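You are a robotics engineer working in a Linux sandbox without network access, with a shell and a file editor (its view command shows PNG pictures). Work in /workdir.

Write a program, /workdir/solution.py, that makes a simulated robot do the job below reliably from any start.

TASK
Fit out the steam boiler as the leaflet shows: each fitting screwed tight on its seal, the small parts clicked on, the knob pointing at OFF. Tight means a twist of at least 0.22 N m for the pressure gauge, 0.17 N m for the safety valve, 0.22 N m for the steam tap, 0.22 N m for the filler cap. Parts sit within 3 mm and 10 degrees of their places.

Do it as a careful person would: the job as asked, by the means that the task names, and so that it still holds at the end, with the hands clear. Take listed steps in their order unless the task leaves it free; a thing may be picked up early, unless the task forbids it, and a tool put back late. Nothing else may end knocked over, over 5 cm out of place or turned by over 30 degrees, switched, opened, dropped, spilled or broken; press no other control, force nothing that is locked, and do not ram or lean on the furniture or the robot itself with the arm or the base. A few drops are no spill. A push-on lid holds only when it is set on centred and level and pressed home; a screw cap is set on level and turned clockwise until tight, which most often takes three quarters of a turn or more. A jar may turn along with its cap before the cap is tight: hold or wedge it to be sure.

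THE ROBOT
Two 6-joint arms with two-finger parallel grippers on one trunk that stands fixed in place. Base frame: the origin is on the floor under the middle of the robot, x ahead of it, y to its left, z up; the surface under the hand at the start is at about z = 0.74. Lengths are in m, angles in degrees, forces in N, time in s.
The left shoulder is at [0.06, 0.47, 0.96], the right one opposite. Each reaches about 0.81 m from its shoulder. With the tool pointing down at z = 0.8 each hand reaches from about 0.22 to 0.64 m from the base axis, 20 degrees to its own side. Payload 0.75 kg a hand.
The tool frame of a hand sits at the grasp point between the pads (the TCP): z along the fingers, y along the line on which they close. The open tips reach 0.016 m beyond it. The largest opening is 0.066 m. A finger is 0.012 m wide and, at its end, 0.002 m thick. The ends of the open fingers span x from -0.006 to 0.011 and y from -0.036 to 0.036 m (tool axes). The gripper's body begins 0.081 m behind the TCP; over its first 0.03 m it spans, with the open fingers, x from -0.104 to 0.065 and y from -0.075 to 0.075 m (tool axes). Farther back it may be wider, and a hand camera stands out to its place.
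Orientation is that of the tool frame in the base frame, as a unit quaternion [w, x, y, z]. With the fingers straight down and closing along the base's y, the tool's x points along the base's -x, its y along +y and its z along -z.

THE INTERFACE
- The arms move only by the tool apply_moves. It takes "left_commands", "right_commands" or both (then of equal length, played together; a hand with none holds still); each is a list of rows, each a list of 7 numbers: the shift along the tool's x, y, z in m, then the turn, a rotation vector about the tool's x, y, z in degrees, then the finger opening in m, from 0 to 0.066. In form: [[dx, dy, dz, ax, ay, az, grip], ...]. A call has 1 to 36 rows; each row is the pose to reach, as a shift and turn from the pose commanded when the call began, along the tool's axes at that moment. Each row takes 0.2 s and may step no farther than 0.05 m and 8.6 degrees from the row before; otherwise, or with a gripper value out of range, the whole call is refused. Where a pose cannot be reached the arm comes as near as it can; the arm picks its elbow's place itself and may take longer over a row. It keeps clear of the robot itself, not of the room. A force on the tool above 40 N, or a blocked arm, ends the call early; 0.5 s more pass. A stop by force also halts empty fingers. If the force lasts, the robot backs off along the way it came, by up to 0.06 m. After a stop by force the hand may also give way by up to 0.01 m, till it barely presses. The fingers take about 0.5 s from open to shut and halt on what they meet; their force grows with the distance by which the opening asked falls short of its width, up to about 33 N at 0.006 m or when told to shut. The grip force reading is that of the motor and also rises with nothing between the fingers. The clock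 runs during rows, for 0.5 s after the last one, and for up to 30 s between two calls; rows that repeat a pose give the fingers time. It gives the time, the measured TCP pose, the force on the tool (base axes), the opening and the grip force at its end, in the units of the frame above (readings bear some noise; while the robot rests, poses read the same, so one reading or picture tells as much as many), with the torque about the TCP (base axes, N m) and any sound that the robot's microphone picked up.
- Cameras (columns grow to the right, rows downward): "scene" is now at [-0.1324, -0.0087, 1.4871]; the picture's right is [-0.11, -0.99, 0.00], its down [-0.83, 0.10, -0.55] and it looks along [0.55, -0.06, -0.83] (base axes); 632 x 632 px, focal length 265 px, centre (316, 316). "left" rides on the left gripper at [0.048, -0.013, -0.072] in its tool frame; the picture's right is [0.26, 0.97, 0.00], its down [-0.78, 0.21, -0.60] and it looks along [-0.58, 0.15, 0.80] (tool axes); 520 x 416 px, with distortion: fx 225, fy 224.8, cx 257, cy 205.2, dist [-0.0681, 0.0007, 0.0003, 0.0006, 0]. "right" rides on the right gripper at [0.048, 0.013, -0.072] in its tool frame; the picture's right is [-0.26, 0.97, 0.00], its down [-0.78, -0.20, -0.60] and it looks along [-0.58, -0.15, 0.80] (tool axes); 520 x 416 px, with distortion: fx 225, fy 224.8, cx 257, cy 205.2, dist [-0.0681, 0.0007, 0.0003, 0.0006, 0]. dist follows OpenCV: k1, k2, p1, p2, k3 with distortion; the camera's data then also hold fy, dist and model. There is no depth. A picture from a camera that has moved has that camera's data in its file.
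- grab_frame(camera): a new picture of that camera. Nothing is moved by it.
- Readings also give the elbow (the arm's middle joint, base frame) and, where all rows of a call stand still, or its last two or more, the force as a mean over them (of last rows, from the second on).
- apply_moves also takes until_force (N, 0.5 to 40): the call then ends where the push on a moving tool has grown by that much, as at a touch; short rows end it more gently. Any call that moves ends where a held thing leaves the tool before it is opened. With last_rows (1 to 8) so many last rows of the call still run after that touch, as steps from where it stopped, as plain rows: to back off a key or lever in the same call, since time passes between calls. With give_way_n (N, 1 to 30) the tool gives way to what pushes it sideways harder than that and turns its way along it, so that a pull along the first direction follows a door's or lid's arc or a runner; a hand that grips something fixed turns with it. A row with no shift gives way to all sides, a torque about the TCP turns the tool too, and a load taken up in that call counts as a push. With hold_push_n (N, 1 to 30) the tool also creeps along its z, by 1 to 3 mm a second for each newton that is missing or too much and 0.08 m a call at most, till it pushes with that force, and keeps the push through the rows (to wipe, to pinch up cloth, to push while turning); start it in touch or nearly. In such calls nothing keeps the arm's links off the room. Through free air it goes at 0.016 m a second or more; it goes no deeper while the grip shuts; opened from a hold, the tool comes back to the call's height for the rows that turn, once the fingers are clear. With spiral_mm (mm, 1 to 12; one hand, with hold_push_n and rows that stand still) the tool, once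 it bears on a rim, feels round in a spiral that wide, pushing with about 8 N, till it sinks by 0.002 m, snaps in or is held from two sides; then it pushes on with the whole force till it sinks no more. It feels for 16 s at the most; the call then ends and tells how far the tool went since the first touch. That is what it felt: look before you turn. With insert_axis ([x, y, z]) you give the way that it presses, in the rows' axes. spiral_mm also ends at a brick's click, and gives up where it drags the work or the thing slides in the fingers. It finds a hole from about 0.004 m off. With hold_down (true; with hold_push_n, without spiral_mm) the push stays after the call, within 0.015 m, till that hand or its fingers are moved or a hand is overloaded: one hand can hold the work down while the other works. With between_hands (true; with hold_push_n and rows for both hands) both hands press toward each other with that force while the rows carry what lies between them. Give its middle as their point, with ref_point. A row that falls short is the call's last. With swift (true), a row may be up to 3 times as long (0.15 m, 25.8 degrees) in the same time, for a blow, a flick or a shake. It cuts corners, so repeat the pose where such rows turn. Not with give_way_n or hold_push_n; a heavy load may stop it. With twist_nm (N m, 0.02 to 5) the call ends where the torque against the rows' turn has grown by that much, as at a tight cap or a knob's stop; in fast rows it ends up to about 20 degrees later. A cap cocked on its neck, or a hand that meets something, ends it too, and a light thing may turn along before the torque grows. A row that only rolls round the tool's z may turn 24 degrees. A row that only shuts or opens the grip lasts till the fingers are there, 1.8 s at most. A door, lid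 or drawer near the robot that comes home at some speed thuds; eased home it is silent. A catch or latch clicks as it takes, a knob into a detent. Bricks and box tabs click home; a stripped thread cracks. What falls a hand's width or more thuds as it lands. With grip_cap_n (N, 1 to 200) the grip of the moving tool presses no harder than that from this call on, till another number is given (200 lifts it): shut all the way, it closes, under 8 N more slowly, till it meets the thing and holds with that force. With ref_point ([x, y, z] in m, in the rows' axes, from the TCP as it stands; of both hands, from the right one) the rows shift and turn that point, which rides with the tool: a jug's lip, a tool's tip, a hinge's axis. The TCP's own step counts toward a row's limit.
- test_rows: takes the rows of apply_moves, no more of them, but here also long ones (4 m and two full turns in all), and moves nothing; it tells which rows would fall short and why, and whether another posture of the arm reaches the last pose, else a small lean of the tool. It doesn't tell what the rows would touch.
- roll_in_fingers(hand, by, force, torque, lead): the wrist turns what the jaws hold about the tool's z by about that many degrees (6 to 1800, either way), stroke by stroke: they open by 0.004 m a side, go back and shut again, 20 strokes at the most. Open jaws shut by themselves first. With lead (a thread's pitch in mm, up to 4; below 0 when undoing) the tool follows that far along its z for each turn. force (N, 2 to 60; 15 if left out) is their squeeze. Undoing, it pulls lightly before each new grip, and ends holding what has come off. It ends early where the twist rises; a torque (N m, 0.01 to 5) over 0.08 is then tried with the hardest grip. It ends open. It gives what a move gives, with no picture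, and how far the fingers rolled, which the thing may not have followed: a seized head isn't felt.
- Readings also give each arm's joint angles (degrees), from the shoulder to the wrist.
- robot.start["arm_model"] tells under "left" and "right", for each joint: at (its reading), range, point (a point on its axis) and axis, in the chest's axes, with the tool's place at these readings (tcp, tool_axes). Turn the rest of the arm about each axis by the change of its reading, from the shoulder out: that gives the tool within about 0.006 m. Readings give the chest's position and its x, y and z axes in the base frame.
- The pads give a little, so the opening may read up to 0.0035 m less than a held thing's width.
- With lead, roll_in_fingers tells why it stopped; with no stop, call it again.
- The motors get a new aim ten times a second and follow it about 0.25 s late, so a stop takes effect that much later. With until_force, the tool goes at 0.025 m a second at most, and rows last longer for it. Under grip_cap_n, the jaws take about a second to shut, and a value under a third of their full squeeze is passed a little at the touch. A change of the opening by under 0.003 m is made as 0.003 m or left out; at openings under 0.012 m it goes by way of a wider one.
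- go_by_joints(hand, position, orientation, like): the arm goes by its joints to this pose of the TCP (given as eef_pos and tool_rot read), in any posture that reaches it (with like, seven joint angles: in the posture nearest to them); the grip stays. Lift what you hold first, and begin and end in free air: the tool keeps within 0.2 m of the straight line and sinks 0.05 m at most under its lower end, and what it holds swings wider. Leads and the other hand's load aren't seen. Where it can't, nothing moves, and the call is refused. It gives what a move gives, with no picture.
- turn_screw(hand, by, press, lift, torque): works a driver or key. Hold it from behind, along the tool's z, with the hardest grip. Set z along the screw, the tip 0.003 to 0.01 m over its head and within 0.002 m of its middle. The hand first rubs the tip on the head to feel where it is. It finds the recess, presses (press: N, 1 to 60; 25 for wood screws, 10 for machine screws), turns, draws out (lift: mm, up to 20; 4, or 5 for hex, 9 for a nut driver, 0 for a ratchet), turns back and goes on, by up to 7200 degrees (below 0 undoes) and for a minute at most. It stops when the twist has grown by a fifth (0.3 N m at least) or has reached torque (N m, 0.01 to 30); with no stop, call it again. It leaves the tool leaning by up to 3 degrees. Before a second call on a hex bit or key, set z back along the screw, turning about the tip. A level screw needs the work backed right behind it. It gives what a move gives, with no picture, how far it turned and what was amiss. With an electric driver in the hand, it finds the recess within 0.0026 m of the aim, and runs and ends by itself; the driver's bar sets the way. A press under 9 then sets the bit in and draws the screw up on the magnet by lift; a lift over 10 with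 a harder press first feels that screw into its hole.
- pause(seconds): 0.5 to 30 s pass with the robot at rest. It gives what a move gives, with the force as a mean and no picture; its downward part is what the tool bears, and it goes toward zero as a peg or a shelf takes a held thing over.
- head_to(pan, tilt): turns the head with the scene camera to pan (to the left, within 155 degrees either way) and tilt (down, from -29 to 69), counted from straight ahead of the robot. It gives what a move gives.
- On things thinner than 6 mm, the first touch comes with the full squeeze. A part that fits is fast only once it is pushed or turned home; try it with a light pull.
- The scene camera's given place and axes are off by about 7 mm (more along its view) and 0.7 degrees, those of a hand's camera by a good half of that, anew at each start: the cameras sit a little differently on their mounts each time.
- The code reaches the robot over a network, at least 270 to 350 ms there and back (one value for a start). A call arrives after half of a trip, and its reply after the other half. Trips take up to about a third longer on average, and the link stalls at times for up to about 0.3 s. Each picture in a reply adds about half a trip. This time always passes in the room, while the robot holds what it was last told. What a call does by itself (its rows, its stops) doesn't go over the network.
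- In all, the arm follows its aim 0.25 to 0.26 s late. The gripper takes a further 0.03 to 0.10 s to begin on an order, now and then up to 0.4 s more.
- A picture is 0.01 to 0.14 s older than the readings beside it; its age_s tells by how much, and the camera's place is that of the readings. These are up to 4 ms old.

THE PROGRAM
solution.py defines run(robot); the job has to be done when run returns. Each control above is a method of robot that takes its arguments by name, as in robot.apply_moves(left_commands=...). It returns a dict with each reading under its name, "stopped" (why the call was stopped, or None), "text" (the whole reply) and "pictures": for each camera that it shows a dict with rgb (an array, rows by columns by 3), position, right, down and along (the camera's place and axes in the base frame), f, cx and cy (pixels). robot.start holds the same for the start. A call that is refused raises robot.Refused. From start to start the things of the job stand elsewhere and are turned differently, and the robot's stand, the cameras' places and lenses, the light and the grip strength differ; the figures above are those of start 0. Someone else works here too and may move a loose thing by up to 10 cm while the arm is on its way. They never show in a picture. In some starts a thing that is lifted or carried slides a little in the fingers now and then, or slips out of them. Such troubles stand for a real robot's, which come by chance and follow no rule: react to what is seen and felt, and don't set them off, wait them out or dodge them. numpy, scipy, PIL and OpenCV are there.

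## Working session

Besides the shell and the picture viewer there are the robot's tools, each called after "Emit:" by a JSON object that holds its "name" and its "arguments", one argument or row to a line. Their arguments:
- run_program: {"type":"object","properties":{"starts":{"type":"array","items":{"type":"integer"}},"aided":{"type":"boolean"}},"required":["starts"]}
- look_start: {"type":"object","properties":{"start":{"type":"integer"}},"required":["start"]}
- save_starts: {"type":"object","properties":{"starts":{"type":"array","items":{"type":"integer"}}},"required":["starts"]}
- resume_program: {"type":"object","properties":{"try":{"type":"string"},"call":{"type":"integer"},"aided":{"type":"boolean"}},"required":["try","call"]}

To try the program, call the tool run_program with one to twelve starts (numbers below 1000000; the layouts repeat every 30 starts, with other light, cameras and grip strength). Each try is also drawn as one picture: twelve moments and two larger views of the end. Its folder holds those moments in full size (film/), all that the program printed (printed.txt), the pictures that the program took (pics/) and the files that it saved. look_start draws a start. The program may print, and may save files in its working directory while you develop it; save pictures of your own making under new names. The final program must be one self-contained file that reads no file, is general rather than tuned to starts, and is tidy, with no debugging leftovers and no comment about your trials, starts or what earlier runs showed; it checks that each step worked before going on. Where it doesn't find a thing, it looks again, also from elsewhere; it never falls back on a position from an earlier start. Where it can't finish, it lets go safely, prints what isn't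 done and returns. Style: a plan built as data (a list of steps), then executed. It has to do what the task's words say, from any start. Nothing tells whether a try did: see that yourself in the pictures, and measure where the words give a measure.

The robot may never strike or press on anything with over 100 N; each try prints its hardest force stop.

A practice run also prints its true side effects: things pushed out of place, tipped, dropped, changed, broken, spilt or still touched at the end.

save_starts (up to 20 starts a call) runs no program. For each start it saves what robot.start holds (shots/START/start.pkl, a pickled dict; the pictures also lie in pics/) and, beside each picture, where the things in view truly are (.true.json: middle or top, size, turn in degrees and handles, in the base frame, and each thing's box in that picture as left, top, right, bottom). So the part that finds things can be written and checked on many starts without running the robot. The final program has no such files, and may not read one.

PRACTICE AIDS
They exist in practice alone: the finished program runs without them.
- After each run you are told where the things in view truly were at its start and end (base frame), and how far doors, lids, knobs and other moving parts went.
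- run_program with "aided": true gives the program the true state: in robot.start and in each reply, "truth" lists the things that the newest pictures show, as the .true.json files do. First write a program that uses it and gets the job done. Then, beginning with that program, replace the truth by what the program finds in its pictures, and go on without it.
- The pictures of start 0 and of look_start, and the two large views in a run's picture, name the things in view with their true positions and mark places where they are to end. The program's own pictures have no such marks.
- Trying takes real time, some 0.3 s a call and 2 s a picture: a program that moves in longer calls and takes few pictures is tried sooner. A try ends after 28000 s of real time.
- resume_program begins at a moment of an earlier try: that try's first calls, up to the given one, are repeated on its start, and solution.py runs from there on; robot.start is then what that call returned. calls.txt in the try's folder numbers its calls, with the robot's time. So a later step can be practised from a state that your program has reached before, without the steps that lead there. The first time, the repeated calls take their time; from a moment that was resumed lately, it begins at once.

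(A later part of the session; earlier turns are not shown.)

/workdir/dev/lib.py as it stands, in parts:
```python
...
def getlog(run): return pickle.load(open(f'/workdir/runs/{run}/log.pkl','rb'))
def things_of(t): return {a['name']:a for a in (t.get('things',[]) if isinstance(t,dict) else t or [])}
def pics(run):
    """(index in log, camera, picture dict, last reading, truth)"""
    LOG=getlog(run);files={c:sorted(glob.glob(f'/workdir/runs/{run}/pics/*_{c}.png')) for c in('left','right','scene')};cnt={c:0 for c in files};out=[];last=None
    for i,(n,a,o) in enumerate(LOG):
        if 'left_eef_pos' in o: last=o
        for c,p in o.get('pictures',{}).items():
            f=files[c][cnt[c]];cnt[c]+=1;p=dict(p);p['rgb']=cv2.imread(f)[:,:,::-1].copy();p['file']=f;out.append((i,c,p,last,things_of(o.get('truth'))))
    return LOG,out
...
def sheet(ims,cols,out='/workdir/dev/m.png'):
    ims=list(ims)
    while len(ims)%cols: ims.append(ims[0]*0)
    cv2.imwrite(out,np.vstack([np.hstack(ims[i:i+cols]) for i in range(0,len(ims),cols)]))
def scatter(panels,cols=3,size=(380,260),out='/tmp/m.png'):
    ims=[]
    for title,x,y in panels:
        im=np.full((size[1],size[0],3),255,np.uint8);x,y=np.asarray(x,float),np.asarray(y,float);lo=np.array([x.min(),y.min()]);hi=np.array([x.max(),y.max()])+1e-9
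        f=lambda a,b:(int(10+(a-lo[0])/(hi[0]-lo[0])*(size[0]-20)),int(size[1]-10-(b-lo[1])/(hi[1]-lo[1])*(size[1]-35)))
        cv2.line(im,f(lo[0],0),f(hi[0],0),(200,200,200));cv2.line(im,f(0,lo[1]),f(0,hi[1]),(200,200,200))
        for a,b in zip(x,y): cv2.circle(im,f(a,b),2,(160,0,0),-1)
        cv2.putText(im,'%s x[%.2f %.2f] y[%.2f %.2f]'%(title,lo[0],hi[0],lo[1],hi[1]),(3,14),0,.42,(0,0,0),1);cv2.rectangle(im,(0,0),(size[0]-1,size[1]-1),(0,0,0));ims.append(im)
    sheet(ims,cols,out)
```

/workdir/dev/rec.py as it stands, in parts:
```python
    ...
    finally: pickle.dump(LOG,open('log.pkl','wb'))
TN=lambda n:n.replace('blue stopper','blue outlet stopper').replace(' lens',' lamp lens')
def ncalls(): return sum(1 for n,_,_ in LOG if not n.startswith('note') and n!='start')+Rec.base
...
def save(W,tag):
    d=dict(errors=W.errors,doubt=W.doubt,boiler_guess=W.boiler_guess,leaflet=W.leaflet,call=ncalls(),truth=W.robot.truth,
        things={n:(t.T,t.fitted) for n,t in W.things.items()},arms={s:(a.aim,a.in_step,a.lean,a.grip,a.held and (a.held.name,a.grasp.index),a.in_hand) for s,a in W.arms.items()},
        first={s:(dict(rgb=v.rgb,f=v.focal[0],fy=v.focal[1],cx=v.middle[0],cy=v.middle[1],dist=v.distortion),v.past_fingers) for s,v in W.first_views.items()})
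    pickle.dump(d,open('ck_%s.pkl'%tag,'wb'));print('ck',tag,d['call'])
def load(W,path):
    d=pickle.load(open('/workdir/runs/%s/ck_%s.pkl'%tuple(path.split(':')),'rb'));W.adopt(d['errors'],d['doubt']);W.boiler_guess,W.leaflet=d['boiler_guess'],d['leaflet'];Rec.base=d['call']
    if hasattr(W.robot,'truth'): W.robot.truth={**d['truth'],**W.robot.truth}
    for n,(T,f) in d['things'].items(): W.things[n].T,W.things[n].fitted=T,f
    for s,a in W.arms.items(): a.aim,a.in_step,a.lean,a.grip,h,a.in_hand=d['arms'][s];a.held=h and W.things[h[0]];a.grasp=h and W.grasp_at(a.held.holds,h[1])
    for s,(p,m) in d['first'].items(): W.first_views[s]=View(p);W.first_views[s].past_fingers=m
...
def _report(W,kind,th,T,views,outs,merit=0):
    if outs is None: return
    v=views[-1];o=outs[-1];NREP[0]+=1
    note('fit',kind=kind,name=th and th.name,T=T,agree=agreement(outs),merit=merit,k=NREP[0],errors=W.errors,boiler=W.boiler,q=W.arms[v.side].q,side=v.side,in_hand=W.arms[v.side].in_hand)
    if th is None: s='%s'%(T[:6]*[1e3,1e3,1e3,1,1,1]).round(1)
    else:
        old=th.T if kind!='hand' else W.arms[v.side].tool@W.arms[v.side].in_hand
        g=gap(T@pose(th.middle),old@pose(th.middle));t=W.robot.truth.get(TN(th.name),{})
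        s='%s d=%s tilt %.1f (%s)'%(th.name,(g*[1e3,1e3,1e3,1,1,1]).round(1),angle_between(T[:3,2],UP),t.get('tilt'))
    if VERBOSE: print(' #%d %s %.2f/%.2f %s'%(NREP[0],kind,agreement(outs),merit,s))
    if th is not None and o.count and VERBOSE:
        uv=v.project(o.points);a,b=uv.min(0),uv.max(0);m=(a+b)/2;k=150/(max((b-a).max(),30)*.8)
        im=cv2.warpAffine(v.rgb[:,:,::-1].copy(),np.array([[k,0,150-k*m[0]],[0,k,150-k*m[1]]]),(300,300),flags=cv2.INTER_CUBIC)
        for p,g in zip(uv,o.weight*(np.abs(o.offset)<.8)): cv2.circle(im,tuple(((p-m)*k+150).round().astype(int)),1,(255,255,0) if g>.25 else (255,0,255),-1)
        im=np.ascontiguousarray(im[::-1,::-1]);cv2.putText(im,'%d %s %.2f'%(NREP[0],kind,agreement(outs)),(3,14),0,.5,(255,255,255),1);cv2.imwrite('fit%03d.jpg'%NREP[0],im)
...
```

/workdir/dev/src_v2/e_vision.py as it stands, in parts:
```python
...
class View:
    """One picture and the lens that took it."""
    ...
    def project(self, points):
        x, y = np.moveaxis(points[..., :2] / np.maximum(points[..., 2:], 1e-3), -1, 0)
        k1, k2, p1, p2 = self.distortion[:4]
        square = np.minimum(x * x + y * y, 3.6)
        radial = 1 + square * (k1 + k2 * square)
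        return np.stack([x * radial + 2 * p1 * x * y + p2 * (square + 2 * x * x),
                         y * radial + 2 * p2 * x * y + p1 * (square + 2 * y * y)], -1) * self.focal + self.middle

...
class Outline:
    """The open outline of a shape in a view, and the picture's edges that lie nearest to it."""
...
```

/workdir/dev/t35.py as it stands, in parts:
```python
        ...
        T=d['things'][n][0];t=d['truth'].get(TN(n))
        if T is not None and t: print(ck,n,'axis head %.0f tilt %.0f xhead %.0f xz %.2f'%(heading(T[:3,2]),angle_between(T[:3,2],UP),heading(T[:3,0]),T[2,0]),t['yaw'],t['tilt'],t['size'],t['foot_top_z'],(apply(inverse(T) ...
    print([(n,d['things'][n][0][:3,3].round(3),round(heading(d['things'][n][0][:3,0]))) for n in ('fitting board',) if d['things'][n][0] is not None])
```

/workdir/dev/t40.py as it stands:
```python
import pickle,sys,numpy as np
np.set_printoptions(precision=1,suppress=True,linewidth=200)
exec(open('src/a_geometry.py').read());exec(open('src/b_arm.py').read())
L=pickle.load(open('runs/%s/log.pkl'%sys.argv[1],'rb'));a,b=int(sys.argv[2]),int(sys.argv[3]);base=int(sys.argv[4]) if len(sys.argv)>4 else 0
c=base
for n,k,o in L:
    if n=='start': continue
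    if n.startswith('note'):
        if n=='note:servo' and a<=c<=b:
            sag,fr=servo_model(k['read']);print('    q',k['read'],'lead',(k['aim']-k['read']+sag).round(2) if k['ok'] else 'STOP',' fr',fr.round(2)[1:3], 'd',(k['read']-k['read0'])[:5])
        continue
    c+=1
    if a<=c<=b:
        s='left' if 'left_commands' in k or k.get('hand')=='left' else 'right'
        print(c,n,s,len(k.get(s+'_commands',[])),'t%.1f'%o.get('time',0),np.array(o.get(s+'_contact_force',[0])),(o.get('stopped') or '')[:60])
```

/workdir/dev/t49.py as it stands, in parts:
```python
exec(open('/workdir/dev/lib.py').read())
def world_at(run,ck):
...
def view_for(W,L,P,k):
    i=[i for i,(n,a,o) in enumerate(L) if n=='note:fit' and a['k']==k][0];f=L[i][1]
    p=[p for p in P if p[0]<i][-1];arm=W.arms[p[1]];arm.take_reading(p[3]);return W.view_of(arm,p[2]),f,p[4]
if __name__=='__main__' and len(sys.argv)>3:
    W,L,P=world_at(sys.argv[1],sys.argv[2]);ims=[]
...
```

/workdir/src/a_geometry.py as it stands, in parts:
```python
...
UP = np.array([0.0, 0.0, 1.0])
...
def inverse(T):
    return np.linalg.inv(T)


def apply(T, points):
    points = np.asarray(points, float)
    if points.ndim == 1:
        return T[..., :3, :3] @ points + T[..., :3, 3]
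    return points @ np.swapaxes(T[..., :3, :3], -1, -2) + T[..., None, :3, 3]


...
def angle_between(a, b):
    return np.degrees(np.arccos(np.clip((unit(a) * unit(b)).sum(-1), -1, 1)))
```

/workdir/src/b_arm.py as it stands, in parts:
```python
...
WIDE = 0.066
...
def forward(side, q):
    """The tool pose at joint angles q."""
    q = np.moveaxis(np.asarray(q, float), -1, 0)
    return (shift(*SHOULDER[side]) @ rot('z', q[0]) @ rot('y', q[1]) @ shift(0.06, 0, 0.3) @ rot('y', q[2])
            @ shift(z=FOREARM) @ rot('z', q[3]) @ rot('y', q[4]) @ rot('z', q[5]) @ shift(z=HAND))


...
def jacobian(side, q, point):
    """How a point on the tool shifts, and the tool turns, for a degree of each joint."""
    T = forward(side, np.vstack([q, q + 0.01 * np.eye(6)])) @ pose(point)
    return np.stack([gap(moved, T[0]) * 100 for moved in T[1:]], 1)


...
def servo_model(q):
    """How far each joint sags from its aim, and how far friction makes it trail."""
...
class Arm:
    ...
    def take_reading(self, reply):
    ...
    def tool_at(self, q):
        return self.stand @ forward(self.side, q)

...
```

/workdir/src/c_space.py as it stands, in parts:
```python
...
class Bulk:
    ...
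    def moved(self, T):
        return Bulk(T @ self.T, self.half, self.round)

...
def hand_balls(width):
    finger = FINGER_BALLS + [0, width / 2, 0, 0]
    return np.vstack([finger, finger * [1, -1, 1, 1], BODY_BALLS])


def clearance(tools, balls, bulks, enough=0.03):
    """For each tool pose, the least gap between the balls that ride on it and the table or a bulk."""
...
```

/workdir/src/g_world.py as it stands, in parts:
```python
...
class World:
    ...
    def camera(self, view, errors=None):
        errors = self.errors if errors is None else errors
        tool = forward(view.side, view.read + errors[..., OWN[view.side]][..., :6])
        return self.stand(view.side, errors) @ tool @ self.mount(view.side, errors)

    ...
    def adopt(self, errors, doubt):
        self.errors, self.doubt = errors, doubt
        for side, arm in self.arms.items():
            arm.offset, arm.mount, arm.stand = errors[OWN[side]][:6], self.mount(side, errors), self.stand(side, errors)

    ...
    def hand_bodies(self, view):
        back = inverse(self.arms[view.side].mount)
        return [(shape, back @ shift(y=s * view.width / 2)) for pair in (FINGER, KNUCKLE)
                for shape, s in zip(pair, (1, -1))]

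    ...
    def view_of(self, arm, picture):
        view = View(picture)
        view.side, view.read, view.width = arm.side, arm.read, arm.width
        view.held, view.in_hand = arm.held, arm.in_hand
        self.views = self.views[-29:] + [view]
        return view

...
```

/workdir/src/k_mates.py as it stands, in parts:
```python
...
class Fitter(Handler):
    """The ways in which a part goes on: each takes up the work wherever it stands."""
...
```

```bash
cd /workdir && cat > dev/fits.py <<'E'
"""fits.py RUN FROM TO [k...]: list fits between calls; with ks (or 'all'), draw them."""
exec(open('/workdir/dev/lib.py').read())
TN=lambda n:n.replace('blue stopper','blue outlet stopper').replace(' lens',' lamp lens')
def load_run(run,ck='survey'):
    L,P=pics(run);d=pickle.load(open('/workdir/runs/%s/ck_%s.pkl'%((run,ck) if ':' not in ck else tuple(ck.split(':'))),'rb'))
    class R: start=L[0][2]
    W=Fitter(R());W.adopt(d['errors'],d['doubt']);W.boiler_guess,W.leaflet=d['boiler_guess'],d['leaflet']
    for n,(T,f) in d['things'].items(): W.things[n].T=T
    for s,(p,m) in d['first'].items(): W.first_views[s]=View(p);W.first_views[s].past_fingers=m
    W.report=lambda *a:None
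    c=0;calls=[]
    for n,k,o in L:
        c+=not n.startswith('note') and n!='start';calls.append(c)
    return W,L,P,calls
def view_at(W,p):
    arm=W.arms[p[1]];arm.take_reading(p[3]);return W.view_of(arm,p[2])
if __name__=='__main__':
    run=sys.argv[1];W,L,P,calls=load_run(run,os.environ.get('CK','survey'));a,b=int(sys.argv[2]),int(sys.argv[3]);ks=sys.argv[4:];ims=[];base=int(os.environ.get('BASE',0))
    for i,(n,f,o) in enumerate(L):
        if n=='note:fit' and a<=calls[i]+base<=b and f['name']:
            p=[p for p in P if p[0]<i][-1];th=W.things[f['name']];t=p[4].get(TN(f['name']),{})
            c=apply(f['T'],th.shape.centre)
            print('#%d c%d %s %s %.2f/%.2f'%(f['k'],calls[i]+base,f['kind'],f['name'],f['agree'],f['merit']),'est',(c*1e3).round(1),'tilt %.0f'%angle_between(f['T'][:3,2],UP),'| true',t.get('centre'),t.get('tilt'),t.get('yaw'),os.path.basename(p[2]['file']))
            if ks==['all'] or str(f['k']) in ks:
                W.adopt(f['errors'],W.doubt);v=view_at(W,p);o=Outline(v,th.shape,inverse(W.camera(v))@f['T'],W.hand_bodies(v),2)
                uv=v.project(apply(inverse(W.camera(v))@f['T'],th.shape.corners));lo,hi=uv.min(0),uv.max(0);m=(lo+hi)/2;k=150/(max((hi-lo).max(),30)*.85)
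                im=cv2.warpAffine(v.rgb[:,:,::-1].copy(),np.array([[k,0,150-k*m[0]],[0,k,150-k*m[1]]]),(300,300),flags=cv2.INTER_CUBIC)
                if o.count:
                    for q,g in zip(v.project(o.points),o.weight*(np.abs(o.offset)<.8)): cv2.circle(im,tuple(((q-m)*k+150).round().astype(int)),1,(255,255,0) if g>.25 else (255,0,255),-1)
                im=np.ascontiguousarray(im[::-1,::-1]);cv2.putText(im,'%d %s %.2f'%(f['k'],f['kind'],f['merit']),(3,14),0,.5,(255,255,255),1);ims.append(im)
    if ims: sheet(ims,min(4,len(ims)),'/tmp/m.png')
E
python3 dev/fits.py 067_start6 46 180 all; python3 - <<'E'
import pickle
L=pickle.load(open('/workdir/runs/067_start5/log.pkl','rb'));c=0
for n,k,o in L:
    c+=not n.startswith('note') and n!='start'
    if 'heard' in o.get('text',''): print(c,n,[l for l in o['text'].split('\n') if 'heard' in l])
E
grep -n "press\|seat" runs/046_start0/printed.txt | head -20
```

```text
#1 c48 confirm steam tap 0.26/0.40 est [ 519.2 -262.9  759.5] tilt 98 | true [0.54, -0.257, 0.751] 95 -2.0 065_right.png
#2 c50 confirm steam tap 0.28/0.33 est [ 519.2 -261.8  757.6] tilt 96 | true [0.54, -0.257, 0.751] 95 -2.0 067_right.png
#3 c62 confirm steam tap 0.46/0.65 est [ 531.  -263.5  751.1] tilt 95 | true [0.54, -0.257, 0.751] 95 -2.0 081_right.png
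#4 c64 confirm steam tap 0.49/0.67 est [ 531.  -263.7  751.2] tilt 95 | true [0.54, -0.257, 0.751] 95 -2.0 084_right.png
#5 c76 hand steam tap 0.43/0.57 est [ 530.7 -263.9  787.6] tilt 94 | true [0.54, -0.257, 0.788] 95 -2.0 097_right.png
#6 c78 hand steam tap 0.50/0.65 est [ 467.6 -423.9  805.6] tilt 95 | true [0.48, -0.418, 0.806] 95 4.0 099_right.png
#7 c85 confirm steam tap 0.16/0.23 est [ 461.4 -424.5  763.1] tilt 95 | true [0.475, -0.421, 0.751] 95 3.0 107_right.png
#8 c97 confirm steam tap 0.08/0.13 est [ 463.5 -427.7  763.2] tilt 95 | true [0.475, -0.421, 0.751] 95 3.0 121_right.png
#9 c105 confirm pressure gauge 0.01/-0.15 est [ 344.8 -367.3  762.6] tilt 0 | true [0.334, -0.283, 0.772] 75 69.0 131_right.png
#10 c180 confirm red handwheel 0.55/0.80 est [351.4 -99.2 749.6] tilt 0 | true [0.359, -0.097, 0.748] 0 -2.0 217_right.png
136 apply_moves ['heard: snap']
268 apply_moves ['heard: snap']
11:ck press 110
```

View /tmp/m.png

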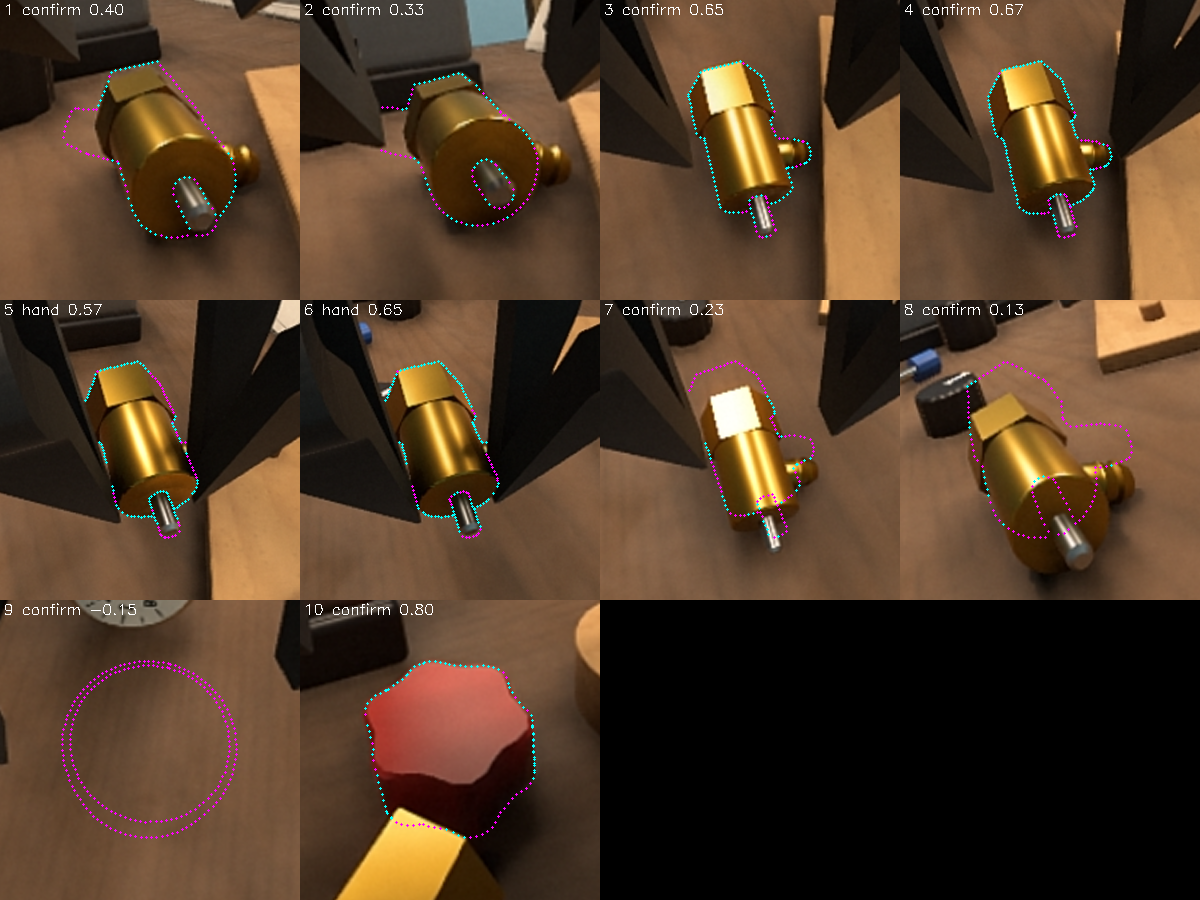

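```bash
cd /workdir && cat > dev/trk.py <<'E'
"""trk.py RUN NAME: true track of a thing by call"""
exec(open('/workdir/dev/lib.py').read())
L=getlog(sys.argv[1]);c=int(os.environ.get('BASE',0));last=None;lo,hi=(map(int,sys.argv[3:5]) if len(sys.argv)>3 else (0,9999))
for n,k,o in L:
    c+=not n.startswith('note') and n!='start'
    for nm,a in things_of(o.get('truth')).items():
        if sys.argv[2] in nm:
            s=(a['centre'],a['tilt'],a['yaw'])
            if s!=last and lo<=c<=hi: print(c,n,nm,s,'L',o.get('left_eef_pos'),'R',o.get('right_eef_pos'))
            last=s
E
python3 dev/trk.py 067_start6 gauge; python3 dev/t40.py 067_start8 150 161; python3 dev/t40.py 067_start0 396 406; python3 dev/fits.py 067_start0 200 250 all
```

```text
0 start pressure gauge ([0.355, -0.367, 0.762], 0, 95.0) L [0.3163, 0.1605, 1.0473] R [0.3456, -0.0756, 1.0088]
105 grab_frame pressure gauge ([0.334, -0.283, 0.772], 75, 69.0) L None R None
106 apply_moves pressure gauge ([0.325, -0.271, 0.76], 63, 112.0) L [0.2961, 0.4187, 1.0648] R [0.3524, -0.3519, 0.8291]
107 apply_moves pressure gauge ([0.326, -0.27, 0.76], 63, 107.0) L [0.2961, 0.4187, 1.0648] R [0.3524, -0.3519, 0.8291]
150 grab_frame right 0 t0.0 [0] 
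151 apply_moves right 5 t299.9 [-3.9 -8.5  4.6] 
    q [66.8 45.5 75.4 -5.  51.7 37.5] lead [-0.6  0.8 -0.9 -1.1  0.1  0.5]  fr [1.2 0.4] d [-0.3  2.2 -1.1 -1.7 -1.8]
152 grab_frame right 0 t0.0 [0] 
153 apply_moves right 4 t302.2 [-0.6  0.7 15.4] 
    q [66.6 45.5 75.7 -4.8 50.9 37.3] lead [-0.5  1.5  0.1 -0.9 -0.4  0.7]  fr [1.2 0.4] d [-0.2 -0.   0.3  0.2 -0.8]
154 apply_moves right 1 t303.3 [ 2.6  6.  19.4] 
    q [66.5 45.3 76.1 -4.7 50.2 37.3] lead [-0.5  2.1  0.2 -1.  -0.3  0.8]  fr [1.2 0.4] d [-0.  -0.1  0.3  0.1 -0.7]
155 apply_moves right 1 t304.2 [ 2.1  4.7 24.9] 
    q [66.5 45.1 76.6 -4.7 49.5 37.4] lead [-0.4  2.9 -0.1 -1.1  0.1  0.9]  fr [1.2 0.4] d [-0.  -0.2  0.5  0.  -0.7]
156 apply_moves right 1 t305.3 [ 1.3  2.7 30.1] 
    q [66.5 45.1 76.7 -4.7 49.3 37.4] lead [-0.4  3.6 -0.2 -1.2  0.2  1. ]  fr [1.2 0.4] d [ 0.  -0.1  0.2 -0.  -0.3]
157 apply_moves right 1 t306.3 [ -4.  -12.1  30.9] 
    q [66.6 45.1 76.6 -4.9 49.4 37.9] lead [-0.4  4.2 -0.2 -1.   0.2  0.6]  fr [1.2 0.4] d [ 0.1  0.  -0.1 -0.2  0.1]
158 apply_moves right 1 t307.3 [ -4.1 -13.6  34.7] 
    q [66.6 45.1 76.6 -4.9 49.4 37.9] lead [-0.4  4.9 -0.2 -1.   0.2  0.5]  fr [1.2 0.4] d [ 0.  0.  0. -0. -0.]
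159 apply_moves right 1 t308.5 [-0.1 -1.5  0.4] stopped in row 1 (right hand): the force on the tool passed 
    q [66.6 45.1 76.6 -4.9 49.4 37.8] lead STOP  fr [1.2 0.4] d [-0.  -0.  -0.   0.   0.1]
160 apply_moves left 2 t309.9 [ 1.   0.8 -0.2] 
    q [-11.4 -22.3 112.3   2.1  90.    2.4] lead [-0.5 -0.3  0.1  0.1  0.3 -0.4]  fr [0.8 0.6] d [ 0.2 -0.2  0.2 -0.   0. ]
161 apply_moves right 2 t311.3 [-0.3 -1.7  0.3] 
    q [66.6 45.1 76.6 -4.9 49.4 37.8] lead [0.  1.6 0.3 0.  0.  0. ]  fr [1.2 0.4] d [0. 0. 0. 0. 0.]
396 apply_moves left 4 t638.8 [-18.   16.6  -3.1] 
    q [-41.1  38.9  61.4   2.9  70.4 145.5] lead [-0.5  1.2 -0.7  0.3  0.5 -0.3]  fr [1.3 0.5] d [-0.   0.2 -0.5 -0.1  0.3]
397 apply_moves left 13 t642.2 [-2.3  1.7 -9. ] 
    q [-41.3  38.4  55.2   2.8  77.4 146.2] lead [-0.2 -1.8  0.1  0.2  0.2 -0.2]  fr [1.3 0.5] d [-0.2 -0.5 -6.2 -0.2  6.9]
398 apply_moves left 20 t647.3 [13.  -4.7 -6.6] 
    q [-20.1  17.6 126.    4.7  44.6  28.9] lead [ 0.1 -1.3  0.7 -0.  -0.3 -0.4]  fr [0.9 0.4] d [ 21.2 -20.8  70.8   1.9 -32.8]
399 apply_moves left 6 t649.4 [ 3.9 -1.9  6.1] 
    q [-20.   22.2 126.6   5.1  39.1  27.6] lead [ 0.   0.4  0.5  0.2 -0.1 -0.4]  fr [0.9 0.4] d [ 0.1  4.6  0.6  0.4 -5.5]
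400 apply_moves left 1 t650.5 [ 4.2 -1.7  6.3] 
    q [-20.   22.9 126.8   5.   38.5  27.7] lead [-0.   0.6  0.3  0.3  0.1 -0.5]  fr [0.9 0.4] d [-0.   0.7  0.2 -0.1 -0.6]
401 apply_moves left 1 t651.6 [-11.2   2.2  15.1] 
    q [-20.1  23.  126.7   5.4  38.5  27.2] lead [ 0.1  1.2  0.2  0.2 -0.3 -0.2]  fr [0.9 0.4] d [-0.1  0.1 -0.1  0.3  0.1]
402 apply_moves left 1 t652.6 [-8.7  2.3 26.8] 
    q [-20.   23.  126.7   5.4  38.3  27.2] lead [ 0.   1.7 -0.   0.2 -0.5 -0.2]  fr [0.9 0.4] d [ 0.   0.   0.1  0.  -0.2]
403 apply_moves left 1 t653.7 [-11.3   2.3  33. ] 
    q [-20.   23.  126.7   5.4  38.3  27.2] lead [ 0.   2.2 -0.2  0.3 -0.9 -0.1]  fr [0.9 0.4] d [ 0.  0. -0.  0. -0.]
404 apply_moves left 2 t654.8 [-2.6 -0.5  7.7] stopped in row 1 (left hand): the force on the tool passed i
    q [-20.7  23.1 126.7   5.1  39.1  26.8] lead STOP  fr [0.9 0.4] d [-0.7  0.  -0.  -0.3  0.7]
405 apply_moves left 5 t656.7 [-3.1  0.3 -9.7] 
    q [-20.6  15.8 126.4   3.9  46.2  28.2] lead [-0.1 -0.3 -0.5 -0.1  0.4  0.4]  fr [0.9 0.4] d [ 0.2 -7.3 -0.4 -1.2  7.2]
406 go_by_joints left 0 t657.8 [ 4.1 -1.3  0.9] 
#28 c201 hand green seal 0.75/0.94 est [492.7 -95.3 875.7] tilt 0 | true [0.495, -0.096, 0.877] 0 -136.0 234_right.png
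#31 c209 inspect green seal 0.36/0.59 est [491.4 -94.2 860.1] tilt 3 | true [0.494, -0.094, 0.86] 35 -125.0 242_right.png
#35 c243 inspect green seal 0.38/0.59 est [493.8 -93.6 851.7] tilt 1 | true [0.494, -0.094, 0.86] 32 -134.0 278_right.png
```

View /tmp/m.png

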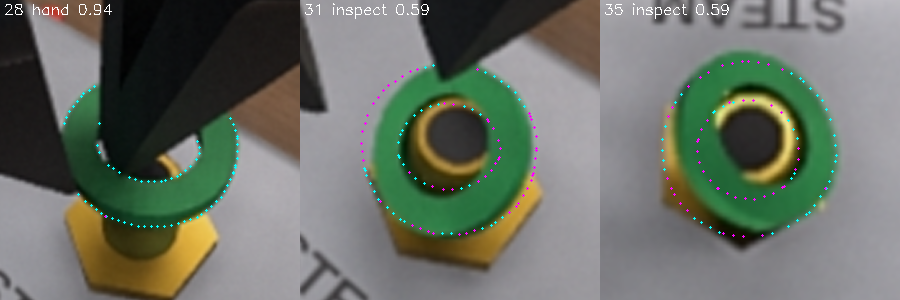

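```bash
cd /workdir && python3 dev/fits.py 067_start8 140 175; python3 dev/fits.py 067_start0 375 456; python3 dev/trk.py 067_start0 'blue seal' 375 460; python3 - <<'E'
exec(open('/workdir/dev/lib.py').read())
L=getlog('067_start0');c=0
for n,k,o in L:
    c+=not n.startswith('note') and n!='start'
    if n=='apply_moves' and 'grip_cap_n' in k and 375<c<460: print(c,k['grip_cap_n'],o['left_gripper_width'],o['left_eef_pos'],o['left_contact_force'])
d=pickle.load(open('runs/067_start0/ck_survey.pkl','rb'))
for n,(T,f) in d['things'].items():
    if 'seal' in n: print(n,T[:3,3]*1e3,angle_between(T[:3,2],UP))
# vertical force in single-row steps
F=[];G=[]
for r in ('067_start0','067_start8','067_start3','067_start5','067_start6'):
    L=getlog(r)
    for i,(n,k,o) in enumerate(L):
        if n=='note:servo' and len(k['aims'])==1 and k['ok'] and L[i-1][0]=='apply_moves' and 'grip_cap_n' not in L[i-1][1]:
            dz=forward(k['h'],k['read'])[2,3]-forward(k['h'],k['read0'])[2,3];sag,fr=servo_model(k['read'])
            lead=(k['aim']-k['read']+sag)[1]-fr[1]
            if dz<-.001 and lead<0.15: F.append(L[i-1][2][k['h']+'_contact_force'][2])
print(len(F),np.percentile(F,[0,5,50,95,99,100]))
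E
```

```text
#17 c141 hand green seal 0.70/1.00 est [293.3  -2.5 784.6] tilt 1 | true [0.294, 0.0, 0.787] 1 -153.0 168_left.png
#18 c147 confirm green seal 0.77/1.07 est [288.9   1.2 740.8] tilt 0 | true [0.292, 0.003, 0.742] 0 -154.0 175_left.png
#19 c150 confirm green seal 0.67/0.94 est [288.7   0.3 742.3] tilt 0 | true [0.292, 0.003, 0.742] 0 -154.0 178_right.png
#20 c152 confirm green seal 0.65/0.93 est [288.5   0.3 742.3] tilt 0 | true [0.292, 0.003, 0.742] 0 -154.0 181_right.png
#21 c174 confirm green seal 0.66/0.95 est [288.7   0.3 742.3] tilt 0 | true [0.292, 0.003, 0.742] 0 -154.0 205_right.png
#55 c375 inspect red seal 0.76/0.99 est [494.4   5.  846.7] tilt 0 | true [0.496, 0.004, 0.847] 0 163.0 417_left.png
#56 c377 confirm blue seal 0.80/1.04 est [452.1 379.2 763.5] tilt 0 | true [0.454, 0.379, 0.764] 0 -118.0 420_left.png
#57 c379 confirm blue seal 0.81/1.06 est [452.4 379.1 763.3] tilt 0 | true [0.454, 0.379, 0.764] 0 -118.0 422_left.png
#58 c393 hand blue seal 0.75/1.00 est [451.3 379.2 804.5] tilt 3 | true [0.453, 0.378, 0.806] 3 -119.0 436_left.png
#59 c395 hand blue seal 0.78/1.05 est [494.7 108.2 895. ] tilt 1 | true [0.496, 0.107, 0.896] 4 -162.0 438_left.png
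#61 c416 confirm blue seal 0.75/1.03 est [337.1 383.4 741.6] tilt 0 | true [0.341, 0.383, 0.742] 0 -31.0 460_left.png
#62 c418 confirm blue seal 0.78/1.04 est [336.7 383.2 742. ] tilt 0 | true [0.341, 0.383, 0.742] 0 -31.0 463_left.png
#63 c437 confirm blue seal 0.76/1.02 est [336.7 382.8 742.1] tilt 0 | true [0.341, 0.383, 0.742] 0 -25.0 482_left.png
#64 c439 confirm blue seal 0.78/1.06 est [336.8 382.7 742.3] tilt 0 | true [0.341, 0.383, 0.742] 0 -25.0 484_left.png
391 apply_moves blue seal ([0.455, 0.378, 0.765], 3, -120.0) L [0.4505, 0.3768, 0.7733] R [0.3002, -0.4173, 1.0609]
392 apply_moves blue seal ([0.453, 0.379, 0.805], 3, -119.0) L [0.449, 0.377, 0.8141] R [0.3002, -0.4173, 1.0609]
393 grab_frame blue seal ([0.453, 0.378, 0.806], 3, -119.0) L None R None
394 apply_moves blue seal ([0.496, 0.107, 0.896], 4, -162.0) L [0.4901, 0.1084, 0.905] R [0.3002, -0.4173, 1.0609]
397 apply_moves blue seal ([0.495, 0.104, 0.933], 3, -162.0) L [0.49, 0.1047, 0.9419] R [0.3002, -0.4173, 1.0609]
398 apply_moves blue seal ([0.343, 0.383, 0.781], 3, -29.0) L [0.3437, 0.3785, 0.7887] R [0.3002, -0.4173, 1.0609]
399 apply_moves blue seal ([0.343, 0.383, 0.753], 3, -28.0) L [0.3435, 0.379, 0.7608] R [0.3002, -0.4173, 1.0609]
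400 apply_moves blue seal ([0.341, 0.383, 0.749], 3, -28.0) L [0.3418, 0.3793, 0.7565] R [0.3002, -0.4173, 1.0609]
401 apply_moves blue seal ([0.341, 0.383, 0.748], 3, -28.0) L [0.3418, 0.3794, 0.756] R [0.3002, -0.4173, 1.0609]
404 apply_moves blue seal ([0.341, 0.383, 0.742], 0, -31.0) L [0.3385, 0.3765, 0.756] R [0.3002, -0.4174, 1.0609]
425 apply_moves blue seal ([0.341, 0.382, 0.742], 1, -25.0) L [0.346, 0.3822, 0.757] R [0.3003, -0.4178, 1.0609]
426 apply_moves blue seal ([0.341, 0.383, 0.742], 0, -25.0) L [0.346, 0.3823, 0.757] R [0.3003, -0.4178, 1.0609]
448 apply_moves blue seal ([0.341, 0.383, 0.742], 0, -24.0) L [0.3468, 0.3839, 0.7573] R [0.3002, -0.4173, 1.0609]
450 apply_moves blue seal ([0.343, 0.382, 0.783], 0, -24.0) L [0.3488, 0.3832, 0.7978] R [0.3002, -0.4172, 1.0609]
451 apply_moves blue seal ([0.343, 0.382, 0.861], 0, -24.0) L [0.3484, 0.3811, 0.8763] R [0.3002, -0.4172, 1.0609]
452 apply_moves blue seal ([0.343, 0.382, 0.862], 0, -24.0) L [0.3482, 0.3809, 0.8768] R [0.3002, -0.4174, 1.0609]
453 apply_moves blue seal ([0.343, 0.382, 0.742], 0, -24.0) L [0.3485, 0.3808, 0.8783] R [0.3002, -0.4174, 1.0609]
391 20 0.0217 [0.4505, 0.3768, 0.7733] [-0.1, -1.1, 0.1]
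404 20 0.0311 [0.3385, 0.3765, 0.756] [-2.6, -0.5, 7.7]
408 200 0.0318 [0.3366, 0.3759, 0.8759] [-1.6, -0.9, -10.4]
425 20 0.015 [0.346, 0.3822, 0.757] [-8.6, 3.9, 4.3]
426 200 0.0227 [0.346, 0.3823, 0.757] [-9.1, 3.3, 3.8]
429 200 0.0227 [0.3457, 0.3795, 0.8768] [0.5, 1.4, -10.7]
448 20 0.0154 [0.3468, 0.3839, 0.7573] [-3.3, 0.9, 7.1]
449 200 0.0234 [0.3473, 0.384, 0.7573] [-3.3, 1.0, 5.5]
452 200 0.0234 [0.3482, 0.3809, 0.8768] [1.2, -0.5, -10.7]
453 200 0.0315 [0.3485, 0.3808, 0.8783] [0.1, -0.3, -8.4]
456 200 0.0315 [0.3488, 0.3787, 0.9973] [0.4, 0.9, -9.3]
seal board [470.98 329.14 740.  ] 0.34489834931080776
black seal [486.33 280.69 755.72] 0.39526900198251164
green seal [519.89 343.77 761.7 ] 0.3601403325581781
red seal [418.61 316.76 762.32] 0.33312873037258284
blue seal [452.11 379.13 762.02] 0.3667511710374845
340 [-2.9   0.59  5.05  6.9  11.19 21.7 ]
```

```bash
cd /workdir && cat > dev/zs.py <<'E'
"""zs.py RUN FROM TO: tool position, leads per call"""
exec(open('/workdir/dev/lib.py').read())
L=getlog(sys.argv[1]);c=int(os.environ.get('BASE',0));a,b=map(int,sys.argv[2:4])
for i,(n,k,o) in enumerate(L):
    c+=not n.startswith('note') and n!='start'
    if n=='note:servo' and a<=c<=b and L[i-1][0]=='apply_moves':
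        sag,fr=servo_model(k['read']);h=k['h'];r=L[i-1][2]
        print(c,h[0],len(L[i-1][1][h+'_commands']),(forward(h,k['read'])[:3,3]*1e3).round(1),'lead/fr',((k['aim']-k['read']+sag)/fr).round(1) if k['ok'] else 'STOP','dq',(k['read']-k['read0']).round(1),np.array(r[h+'_contact_force']).round(0),'w%.1f'%(r[h+'_gripper_width']*1e3))
E
python3 dev/zs.py 067_start0 376 392; python3 dev/zs.py 067_start3 276 296;  python3 - <<'E'
exec(open('/workdir/dev/fits.py').read().split("if __name__")[0])
W,L,P,calls=load_run('067_start6');th=W.things['pressure gauge']
for i,(n,k,o) in enumerate(L):
    if n=='note:servo' and 85<=calls[i]<=105 and k['h']=='right' and len(k['aims'])>3:
        q=np.vstack([k['read0'],k['aims']+servo_model(k['aims'])[0]])+W.arms['right'].offset
        print(calls[i],len(q),clearance(W.arms['right'].tool_at(q),hand_balls(WIDE),[b.moved(th.T) for b in th.bulks],.1).min(), [ (p[0],calls[p[0]]) for p in P if TN('pressure gauge') in p[4] and abs(calls[p[0]]-calls[i])<2])
E
```

```text
376 l 15 [450.2 375.5 818.9] lead/fr [ 0.8  0.5  2.   2.3 -1.3 -2.1] dq [ 33.8 -20.2  48.6  -4.9  -4.4 -27.5] [ 3. -2.  5.] w37.1
378 l 6 [450.2 376.8 795.9] lead/fr [-0.3  0.5  2.7  3.9 -2.  -4.4] dq [ 0.2  3.   0.8  0.5 -3.9 -0.5] [ 4. -1.  6.] w37.1
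380 l 3 [450.3 378.3 786.7] lead/fr [-1.6  0.5  2.3  1.3 -0.8 -1.6] dq [-0.   1.2  0.5  1.1 -1.8 -1.6] [ 4. -1.  6.] w37.1
381 l 1 [448.3 378.8 780.7] lead/fr [-2.7  0.6  1.6  1.2 -0.  -2. ] dq [ 0.   0.7  0.3 -0.1 -0.7  0.2] [ 3. -0.  5.] w37.1
382 l 1 [446.8 378.3 777.4] lead/fr [-2.2  0.7  0.7  0.1  0.2 -1. ] dq [-0.2  0.4  0.1  0.2 -0.2 -0.2] [0. 0. 5.] w37.1
383 l 1 [445.8 377.5 775.5] lead/fr [-1.2  0.6 -0.1 -0.3  0.2 -1.1] dq [-0.1  0.3 -0.  -0.1 -0.   0.2] [-11.   3.   4.] w37.1
384 l 1 [445.5 376.6 774.2] lead/fr [-1.   0.5 -0.7  2.5 -0.3 -2.7] dq [ 0.1  0.2 -0.1 -0.7  0.   0.5] [-12.   2.   4.] w37.1
385 l 1 [448.6 376.5 774. ] lead/fr [ 0.2  0.4 -0.2  0.3 -0.6 -1.7] dq [-0.1  0.3 -0.5  0.6 -0.1 -0.3] [-12.   3.   5.] w37.1
386 l 1 [448.9 376.4 774. ] lead/fr [ 1.   0.4  0.1  0.1 -1.6 -1.7] dq [-0.   0.  -0.1 -0.   0.   0. ] [-12.   2.   4.] w37.1
387 l 1 [451.5 376.5 774.2] lead/fr [-0.2  0.3  0.5  1.4 -0.1 -2.4] dq [ 0.2  0.  -0.  -0.3 -0.7  0.2] [-5.  1.  4.] w37.1
388 l 1 [451.8 376.6 774.2] lead/fr [-0.6  0.2  1.4  1.9 -0.4 -2.6] dq [ 0.   0.  -0.1 -0.   0.  -0.1] [-1. -1.  4.] w37.1
389 l 1 [452.4 376.5 774.4] lead/fr [-1.5  0.1  2.   3.5  0.3 -3.9] dq [ 0.1 -0.   0.  -0.2 -0.2  0.2] [ 4. -2.  4.] w37.1
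390 l 1 [450.7 376.8 773.4] lead/fr [-1.7 -0.   2.   4.1  0.8 -4.7] dq [-0.  -0.   0.3  0.1 -0.1 -0. ] [ 6. -2.  2.] w37.1
391 l 2 [450.5 376.8 773.3] lead/fr [-1.2 -0.1  2.   3.2  0.6 -3.5] dq [-0.1  0.  -0.   0.2  0.1 -0.3] [-0. -1.  0.] w21.7
392 l 11 [449.  377.  814.1] lead/fr [-1.1 -1.5  0.   0.5  0.2  0.1] dq [ 0.  -5.7 -0.8 -1.1  6.8  1.2] [  0.   2. -10.] w21.7
276 r 14 [546.5 -44.5 949.1] lead/fr [-1.9 -0.1  3.5  0.6 -0.1 -0.9] dq [ -15.8    2.3   -8.5   67.4    5.9 -113.9] [-15.  -9.   0.] w36.0
278 r 1 [545.9 -46.3 940.8] lead/fr [-1.5 -0.6  5.8  0.5 -2.2 -0.1] dq [-0.2  0.1  1.3  0.6 -0.9 -1.2] [10.  7.  5.] w36.0
279 r 1 [545.7 -48.1 932.5] lead/fr [-1.2 -0.8  6.8  2.1 -2.9 -1. ] dq [-0.1  0.   1.5  0.2 -1.3 -0.5] [11.  9.  4.] w36.0
280 r 1 [545.1 -48.5 925.7] lead/fr [-0.5 -1.1  6.5  0.5 -2.4  0.3] dq [-0.1  0.1  1.3  0.8 -1.2 -0.8] [13. 10.  4.] w36.0
281 r 1 [544.5 -48.7 924.2] lead/fr [-0.3 -1.1  6.7  0.6 -3.  -0. ] dq [ 0.  -0.1  0.5  0.1 -0.4 -0.1] [12.  9.  4.] w36.0
283 r 1 [543.6 -50.4 903.8] lead/fr [ 0.7 -0.   5.4 -1.7 -1.5  1.2] dq [-0.1  1.2  1.6  0.8 -1.6 -1.1] [6. 4. 6.] w36.0
284 r 2 [544.  -51.3 901.8] lead/fr [ 1.3 -0.1  4.8 -1.8 -0.8  2.4] dq [-0.1  0.1  0.2  0.  -0.2 -0.3] [0. 1. 3.] w23.9
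285 r 22 [539.4 -44.4 900.5] lead/fr STOP dq [ 16.    5.   -9.4 -62.9  10.5 116.5] [14. 18.  5.] w23.6
286 r 2 [539.2 -44.4 900.7] lead/fr [ 0.3 -0.   0.4 -1.5 -0.5  1.4] dq [-0.   0.  -0.1  0.3  0.2 -0.4] [ -7. -11. -11.] w23.6
287 r 2 [539.9 -42.8 905.1] lead/fr [ 0.3  0.2  0.8 -1.9  0.3  3.2] dq [ 0.  -0.3 -0.2  0.1 -0.2 -0.4] [ 7.  9. -6.] w33.5
288 r 15 [544.5 -48.6 930.6] lead/fr [ 0.8  2.1 -1.2 -4.6  0.6  3.6] dq [ -15.9   -7.4   10.2   63.4  -11.  -116.9] [-22. -14.  -2.] w33.5
289 r 2 [544.8 -48.1 931.4] lead/fr [ 1.6  1.9  0.6 -5.7 -1.6  5.1] dq [-0.1  0.3 -0.6  0.2  0.6 -0.4] [-22. -12.  -0.] w12.7
290 r 22 [542.4 -45.1 930.1] lead/fr [ 2.5  2.4 -2.3 -2.   3.1  3.4] dq [ 15.9   4.   -7.6 -65.    8.9 118.1] [-18. -23.  -0.] w12.7
291 r 2 [542.3 -45.  930. ] lead/fr [ 2.1  2.3 -1.7 -1.7  2.3  3. ] dq [ 0.   0.1 -0.2 -0.1  0.2  0.1] [-6. -7. -2.] w32.5
292 r 15 [544.5 -47.9 929.7] lead/fr [ 1.   2.  -0.2 -5.6 -0.4  4. ] dq [ -15.9   -4.1    8.1   65.1   -9.5 -118. ] [-22. -13.  -2.] w32.5
293 r 2 [545.  -47.9 930.2] lead/fr [ 1.7  1.9  0.4 -6.4 -1.1  4.6] dq [-0.1  0.1 -0.2  0.2  0.2 -0.1] [-22. -14.  -1.] w12.7
294 r 22 [542.3 -45.3 929. ] lead/fr [ 2.6  2.6 -3.9 -1.1  5.   3. ] dq [ 15.9   3.7  -7.  -65.4   8.5 118.2] [-15. -20.   1.] w12.7
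295 r 2 [542.2 -45.2 928.9] lead/fr [ 2.4  2.6 -3.8 -1.   4.8  2.5] dq [ 0.   0.  -0.  -0.   0.1  0.1] [-8. -8. -3.] w32.5
296 r 15 [544.4 -47.5 930.2] lead/fr [ 0.4  2.   0.6 -3.9 -1.2  2.5] dq [ -15.8   -3.8    7.    64.9   -8.5 -117.8] [-21. -14.  -2.] w32.5
88 9 0.05755559509522856 []
89 9 0.09249003434505336 []
90 24 0.07527821958976505 [(153, 91)]
92 22 0.07204676090237906 [(153, 91), (156, 93)]
94 8 0.1 [(156, 93), (159, 95)]
96 24 0.04992496941457704 [(159, 95), (162, 97)]
100 9 0.05738129634474866 []
101 10 0.09203840325989922 []
103 36 0.1 []
104 23 0.02326910580869871 [(178, 105)]
```

```bash
cd /workdir && cat > dev/t52.py <<'E'
exec(open('/workdir/dev/lib.py').read())
rows=[]
for r in ('067_start0','067_start8','067_start3','067_start5','067_start6'):
    L=getlog(r);ok={'left':False,'right':False}
    for i,(n,k,o) in enumerate(L):
        if n=='go_by_joints': ok[k['hand']]=True
        if n=='note:servo' and L[i-1][0]=='apply_moves':
            h=k['h'];o=L[i-1][2]
            if not k['ok']: ok[h]=False
            J=np.degrees(jacobian(h,k['read'],(0,0,0)));J[3:]=np.radians(J[3:])
            tau=-J.T@np.r_[o[h+'_contact_force'],o[h+'_ft_torque']]
            sag,fr=servo_model(k['read'])
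            rows.append(np.r_[ok[h],tau,k['aim']-k['read']+sag,fr,k['read']-k['read0'],k['read'],h=='left',len(k['aims'])])
R=np.array(rows);pickle.dump(R,open('/tmp/R.pkl','wb'));G=R[R[:,0]>0];print(len(R),len(G))
for j in range(6):
    a,b=np.polyfit(G[:,1+j],G[:,7+j],1);res=G[:,7+j]-a*G[:,1+j]-b
    print(j,'K %.0f'%(np.degrees(1)/a),'off %.2f res %.2f'%(b,res.std()))
scatter([('j%d'%j,G[:,1+j],G[:,7+j]) for j in range(6)])
E
python3 dev/t52.py
```

```text
1665 1373
0 K 848 off -0.01 res 0.20
1 K 266 off 0.50 res 0.87
2 K 512 off 0.02 res 0.54
3 K 921 off -0.00 res 0.31
4 K -4973 off -0.01 res 0.43
5 K 51 off 0.01 res 0.37
```

View /tmp/m.png

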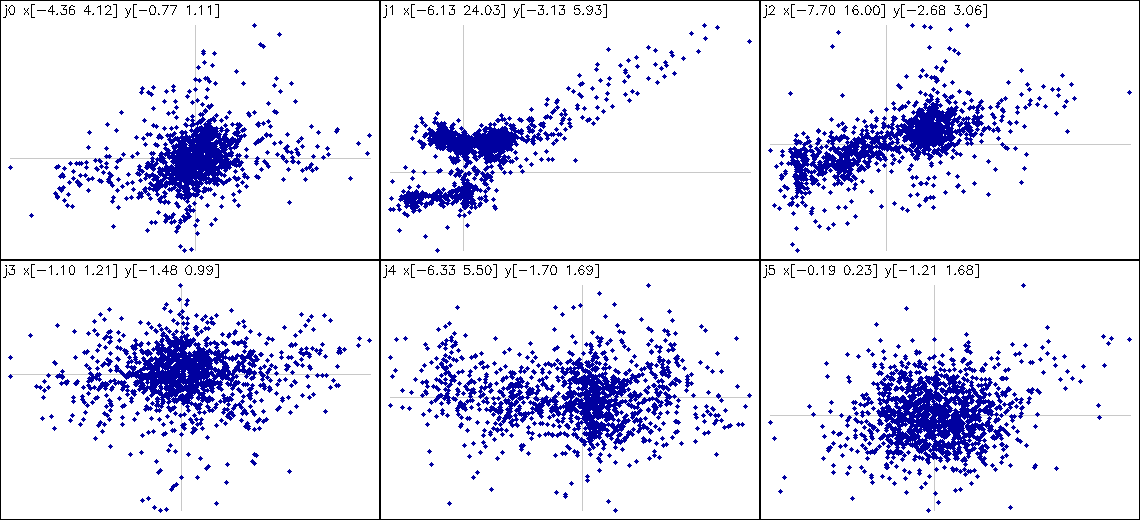

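```bash
cd /workdir && cat > dev/t52.py <<'E'
exec(open('/workdir/dev/lib.py').read())
rows=[]
for r in ('067_start0','067_start8','067_start3','067_start5','067_start6'):
    L=getlog(r);ok={'left':False,'right':False}
    for i,(n,k,o) in enumerate(L):
        if n=='go_by_joints': ok[k['hand']]=True
        if n=='note:servo' and L[i-1][0]=='apply_moves':
            h=k['h'];o=L[i-1][2]
            if not k['ok']: ok[h]=False
            if not ok[h] or o[h+'_contact_force'][2]>9: continue
            J=np.degrees(jacobian(h,k['read'],(0,0,0)));J[3:]=np.radians(J[3:]);Jw=np.degrees(jacobian(h,k['read'],(0,0,-.2)))
            F,M=np.array(o[h+'_contact_force']),np.array(o[h+'_ft_torque'])
            sag,fr=servo_model(k['read'])
            rows.append(np.array([k['aim']-k['read']+sag,-J[:3].T@F,-J[3:].T@M,-Jw[:3].T@F,fr,k['read']-k['read0'],k['read']]))
R=np.array(rows);P=[]
for j in range(6):
    A=np.c_[R[:,1:4,j],np.ones(len(R))];x=np.linalg.lstsq(A,R[:,0,j],rcond=1e-6)[0];res=R[:,0,j]-A@x
    print(j,x,'sd %.2f -> %.2f'%(R[:,0,j].std(),res.std()))
    P.append(('j%d tau/dq'%j,np.clip(R[:,5,j],-2,2),R[:,1,j]+R[:,2,j] if j<3 else R[:,2,j]))
for j in range(6): P.append(('j%d lead/dq'%j,np.clip(R[:,5,j],-2,2),R[:,0,j]))
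scatter(P)
E
python3 dev/t52.py
```

```text
0 [ 0.03  0.37  0.2  -0.  ] sd 0.21 -> 0.19
1 [-0.04  0.09  0.42  0.29] sd 1.00 -> 0.41
2 [0.07 0.24 0.12 0.  ] sd 0.66 -> 0.50
3 [-0.01  1.07  0.   -0.01] sd 0.30 -> 0.28
4 [-0.01  0.63 -0.    0.07] sd 0.39 -> 0.33
5 [ 0.    0.98 -0.    0.02] sd 0.37 -> 0.37
```

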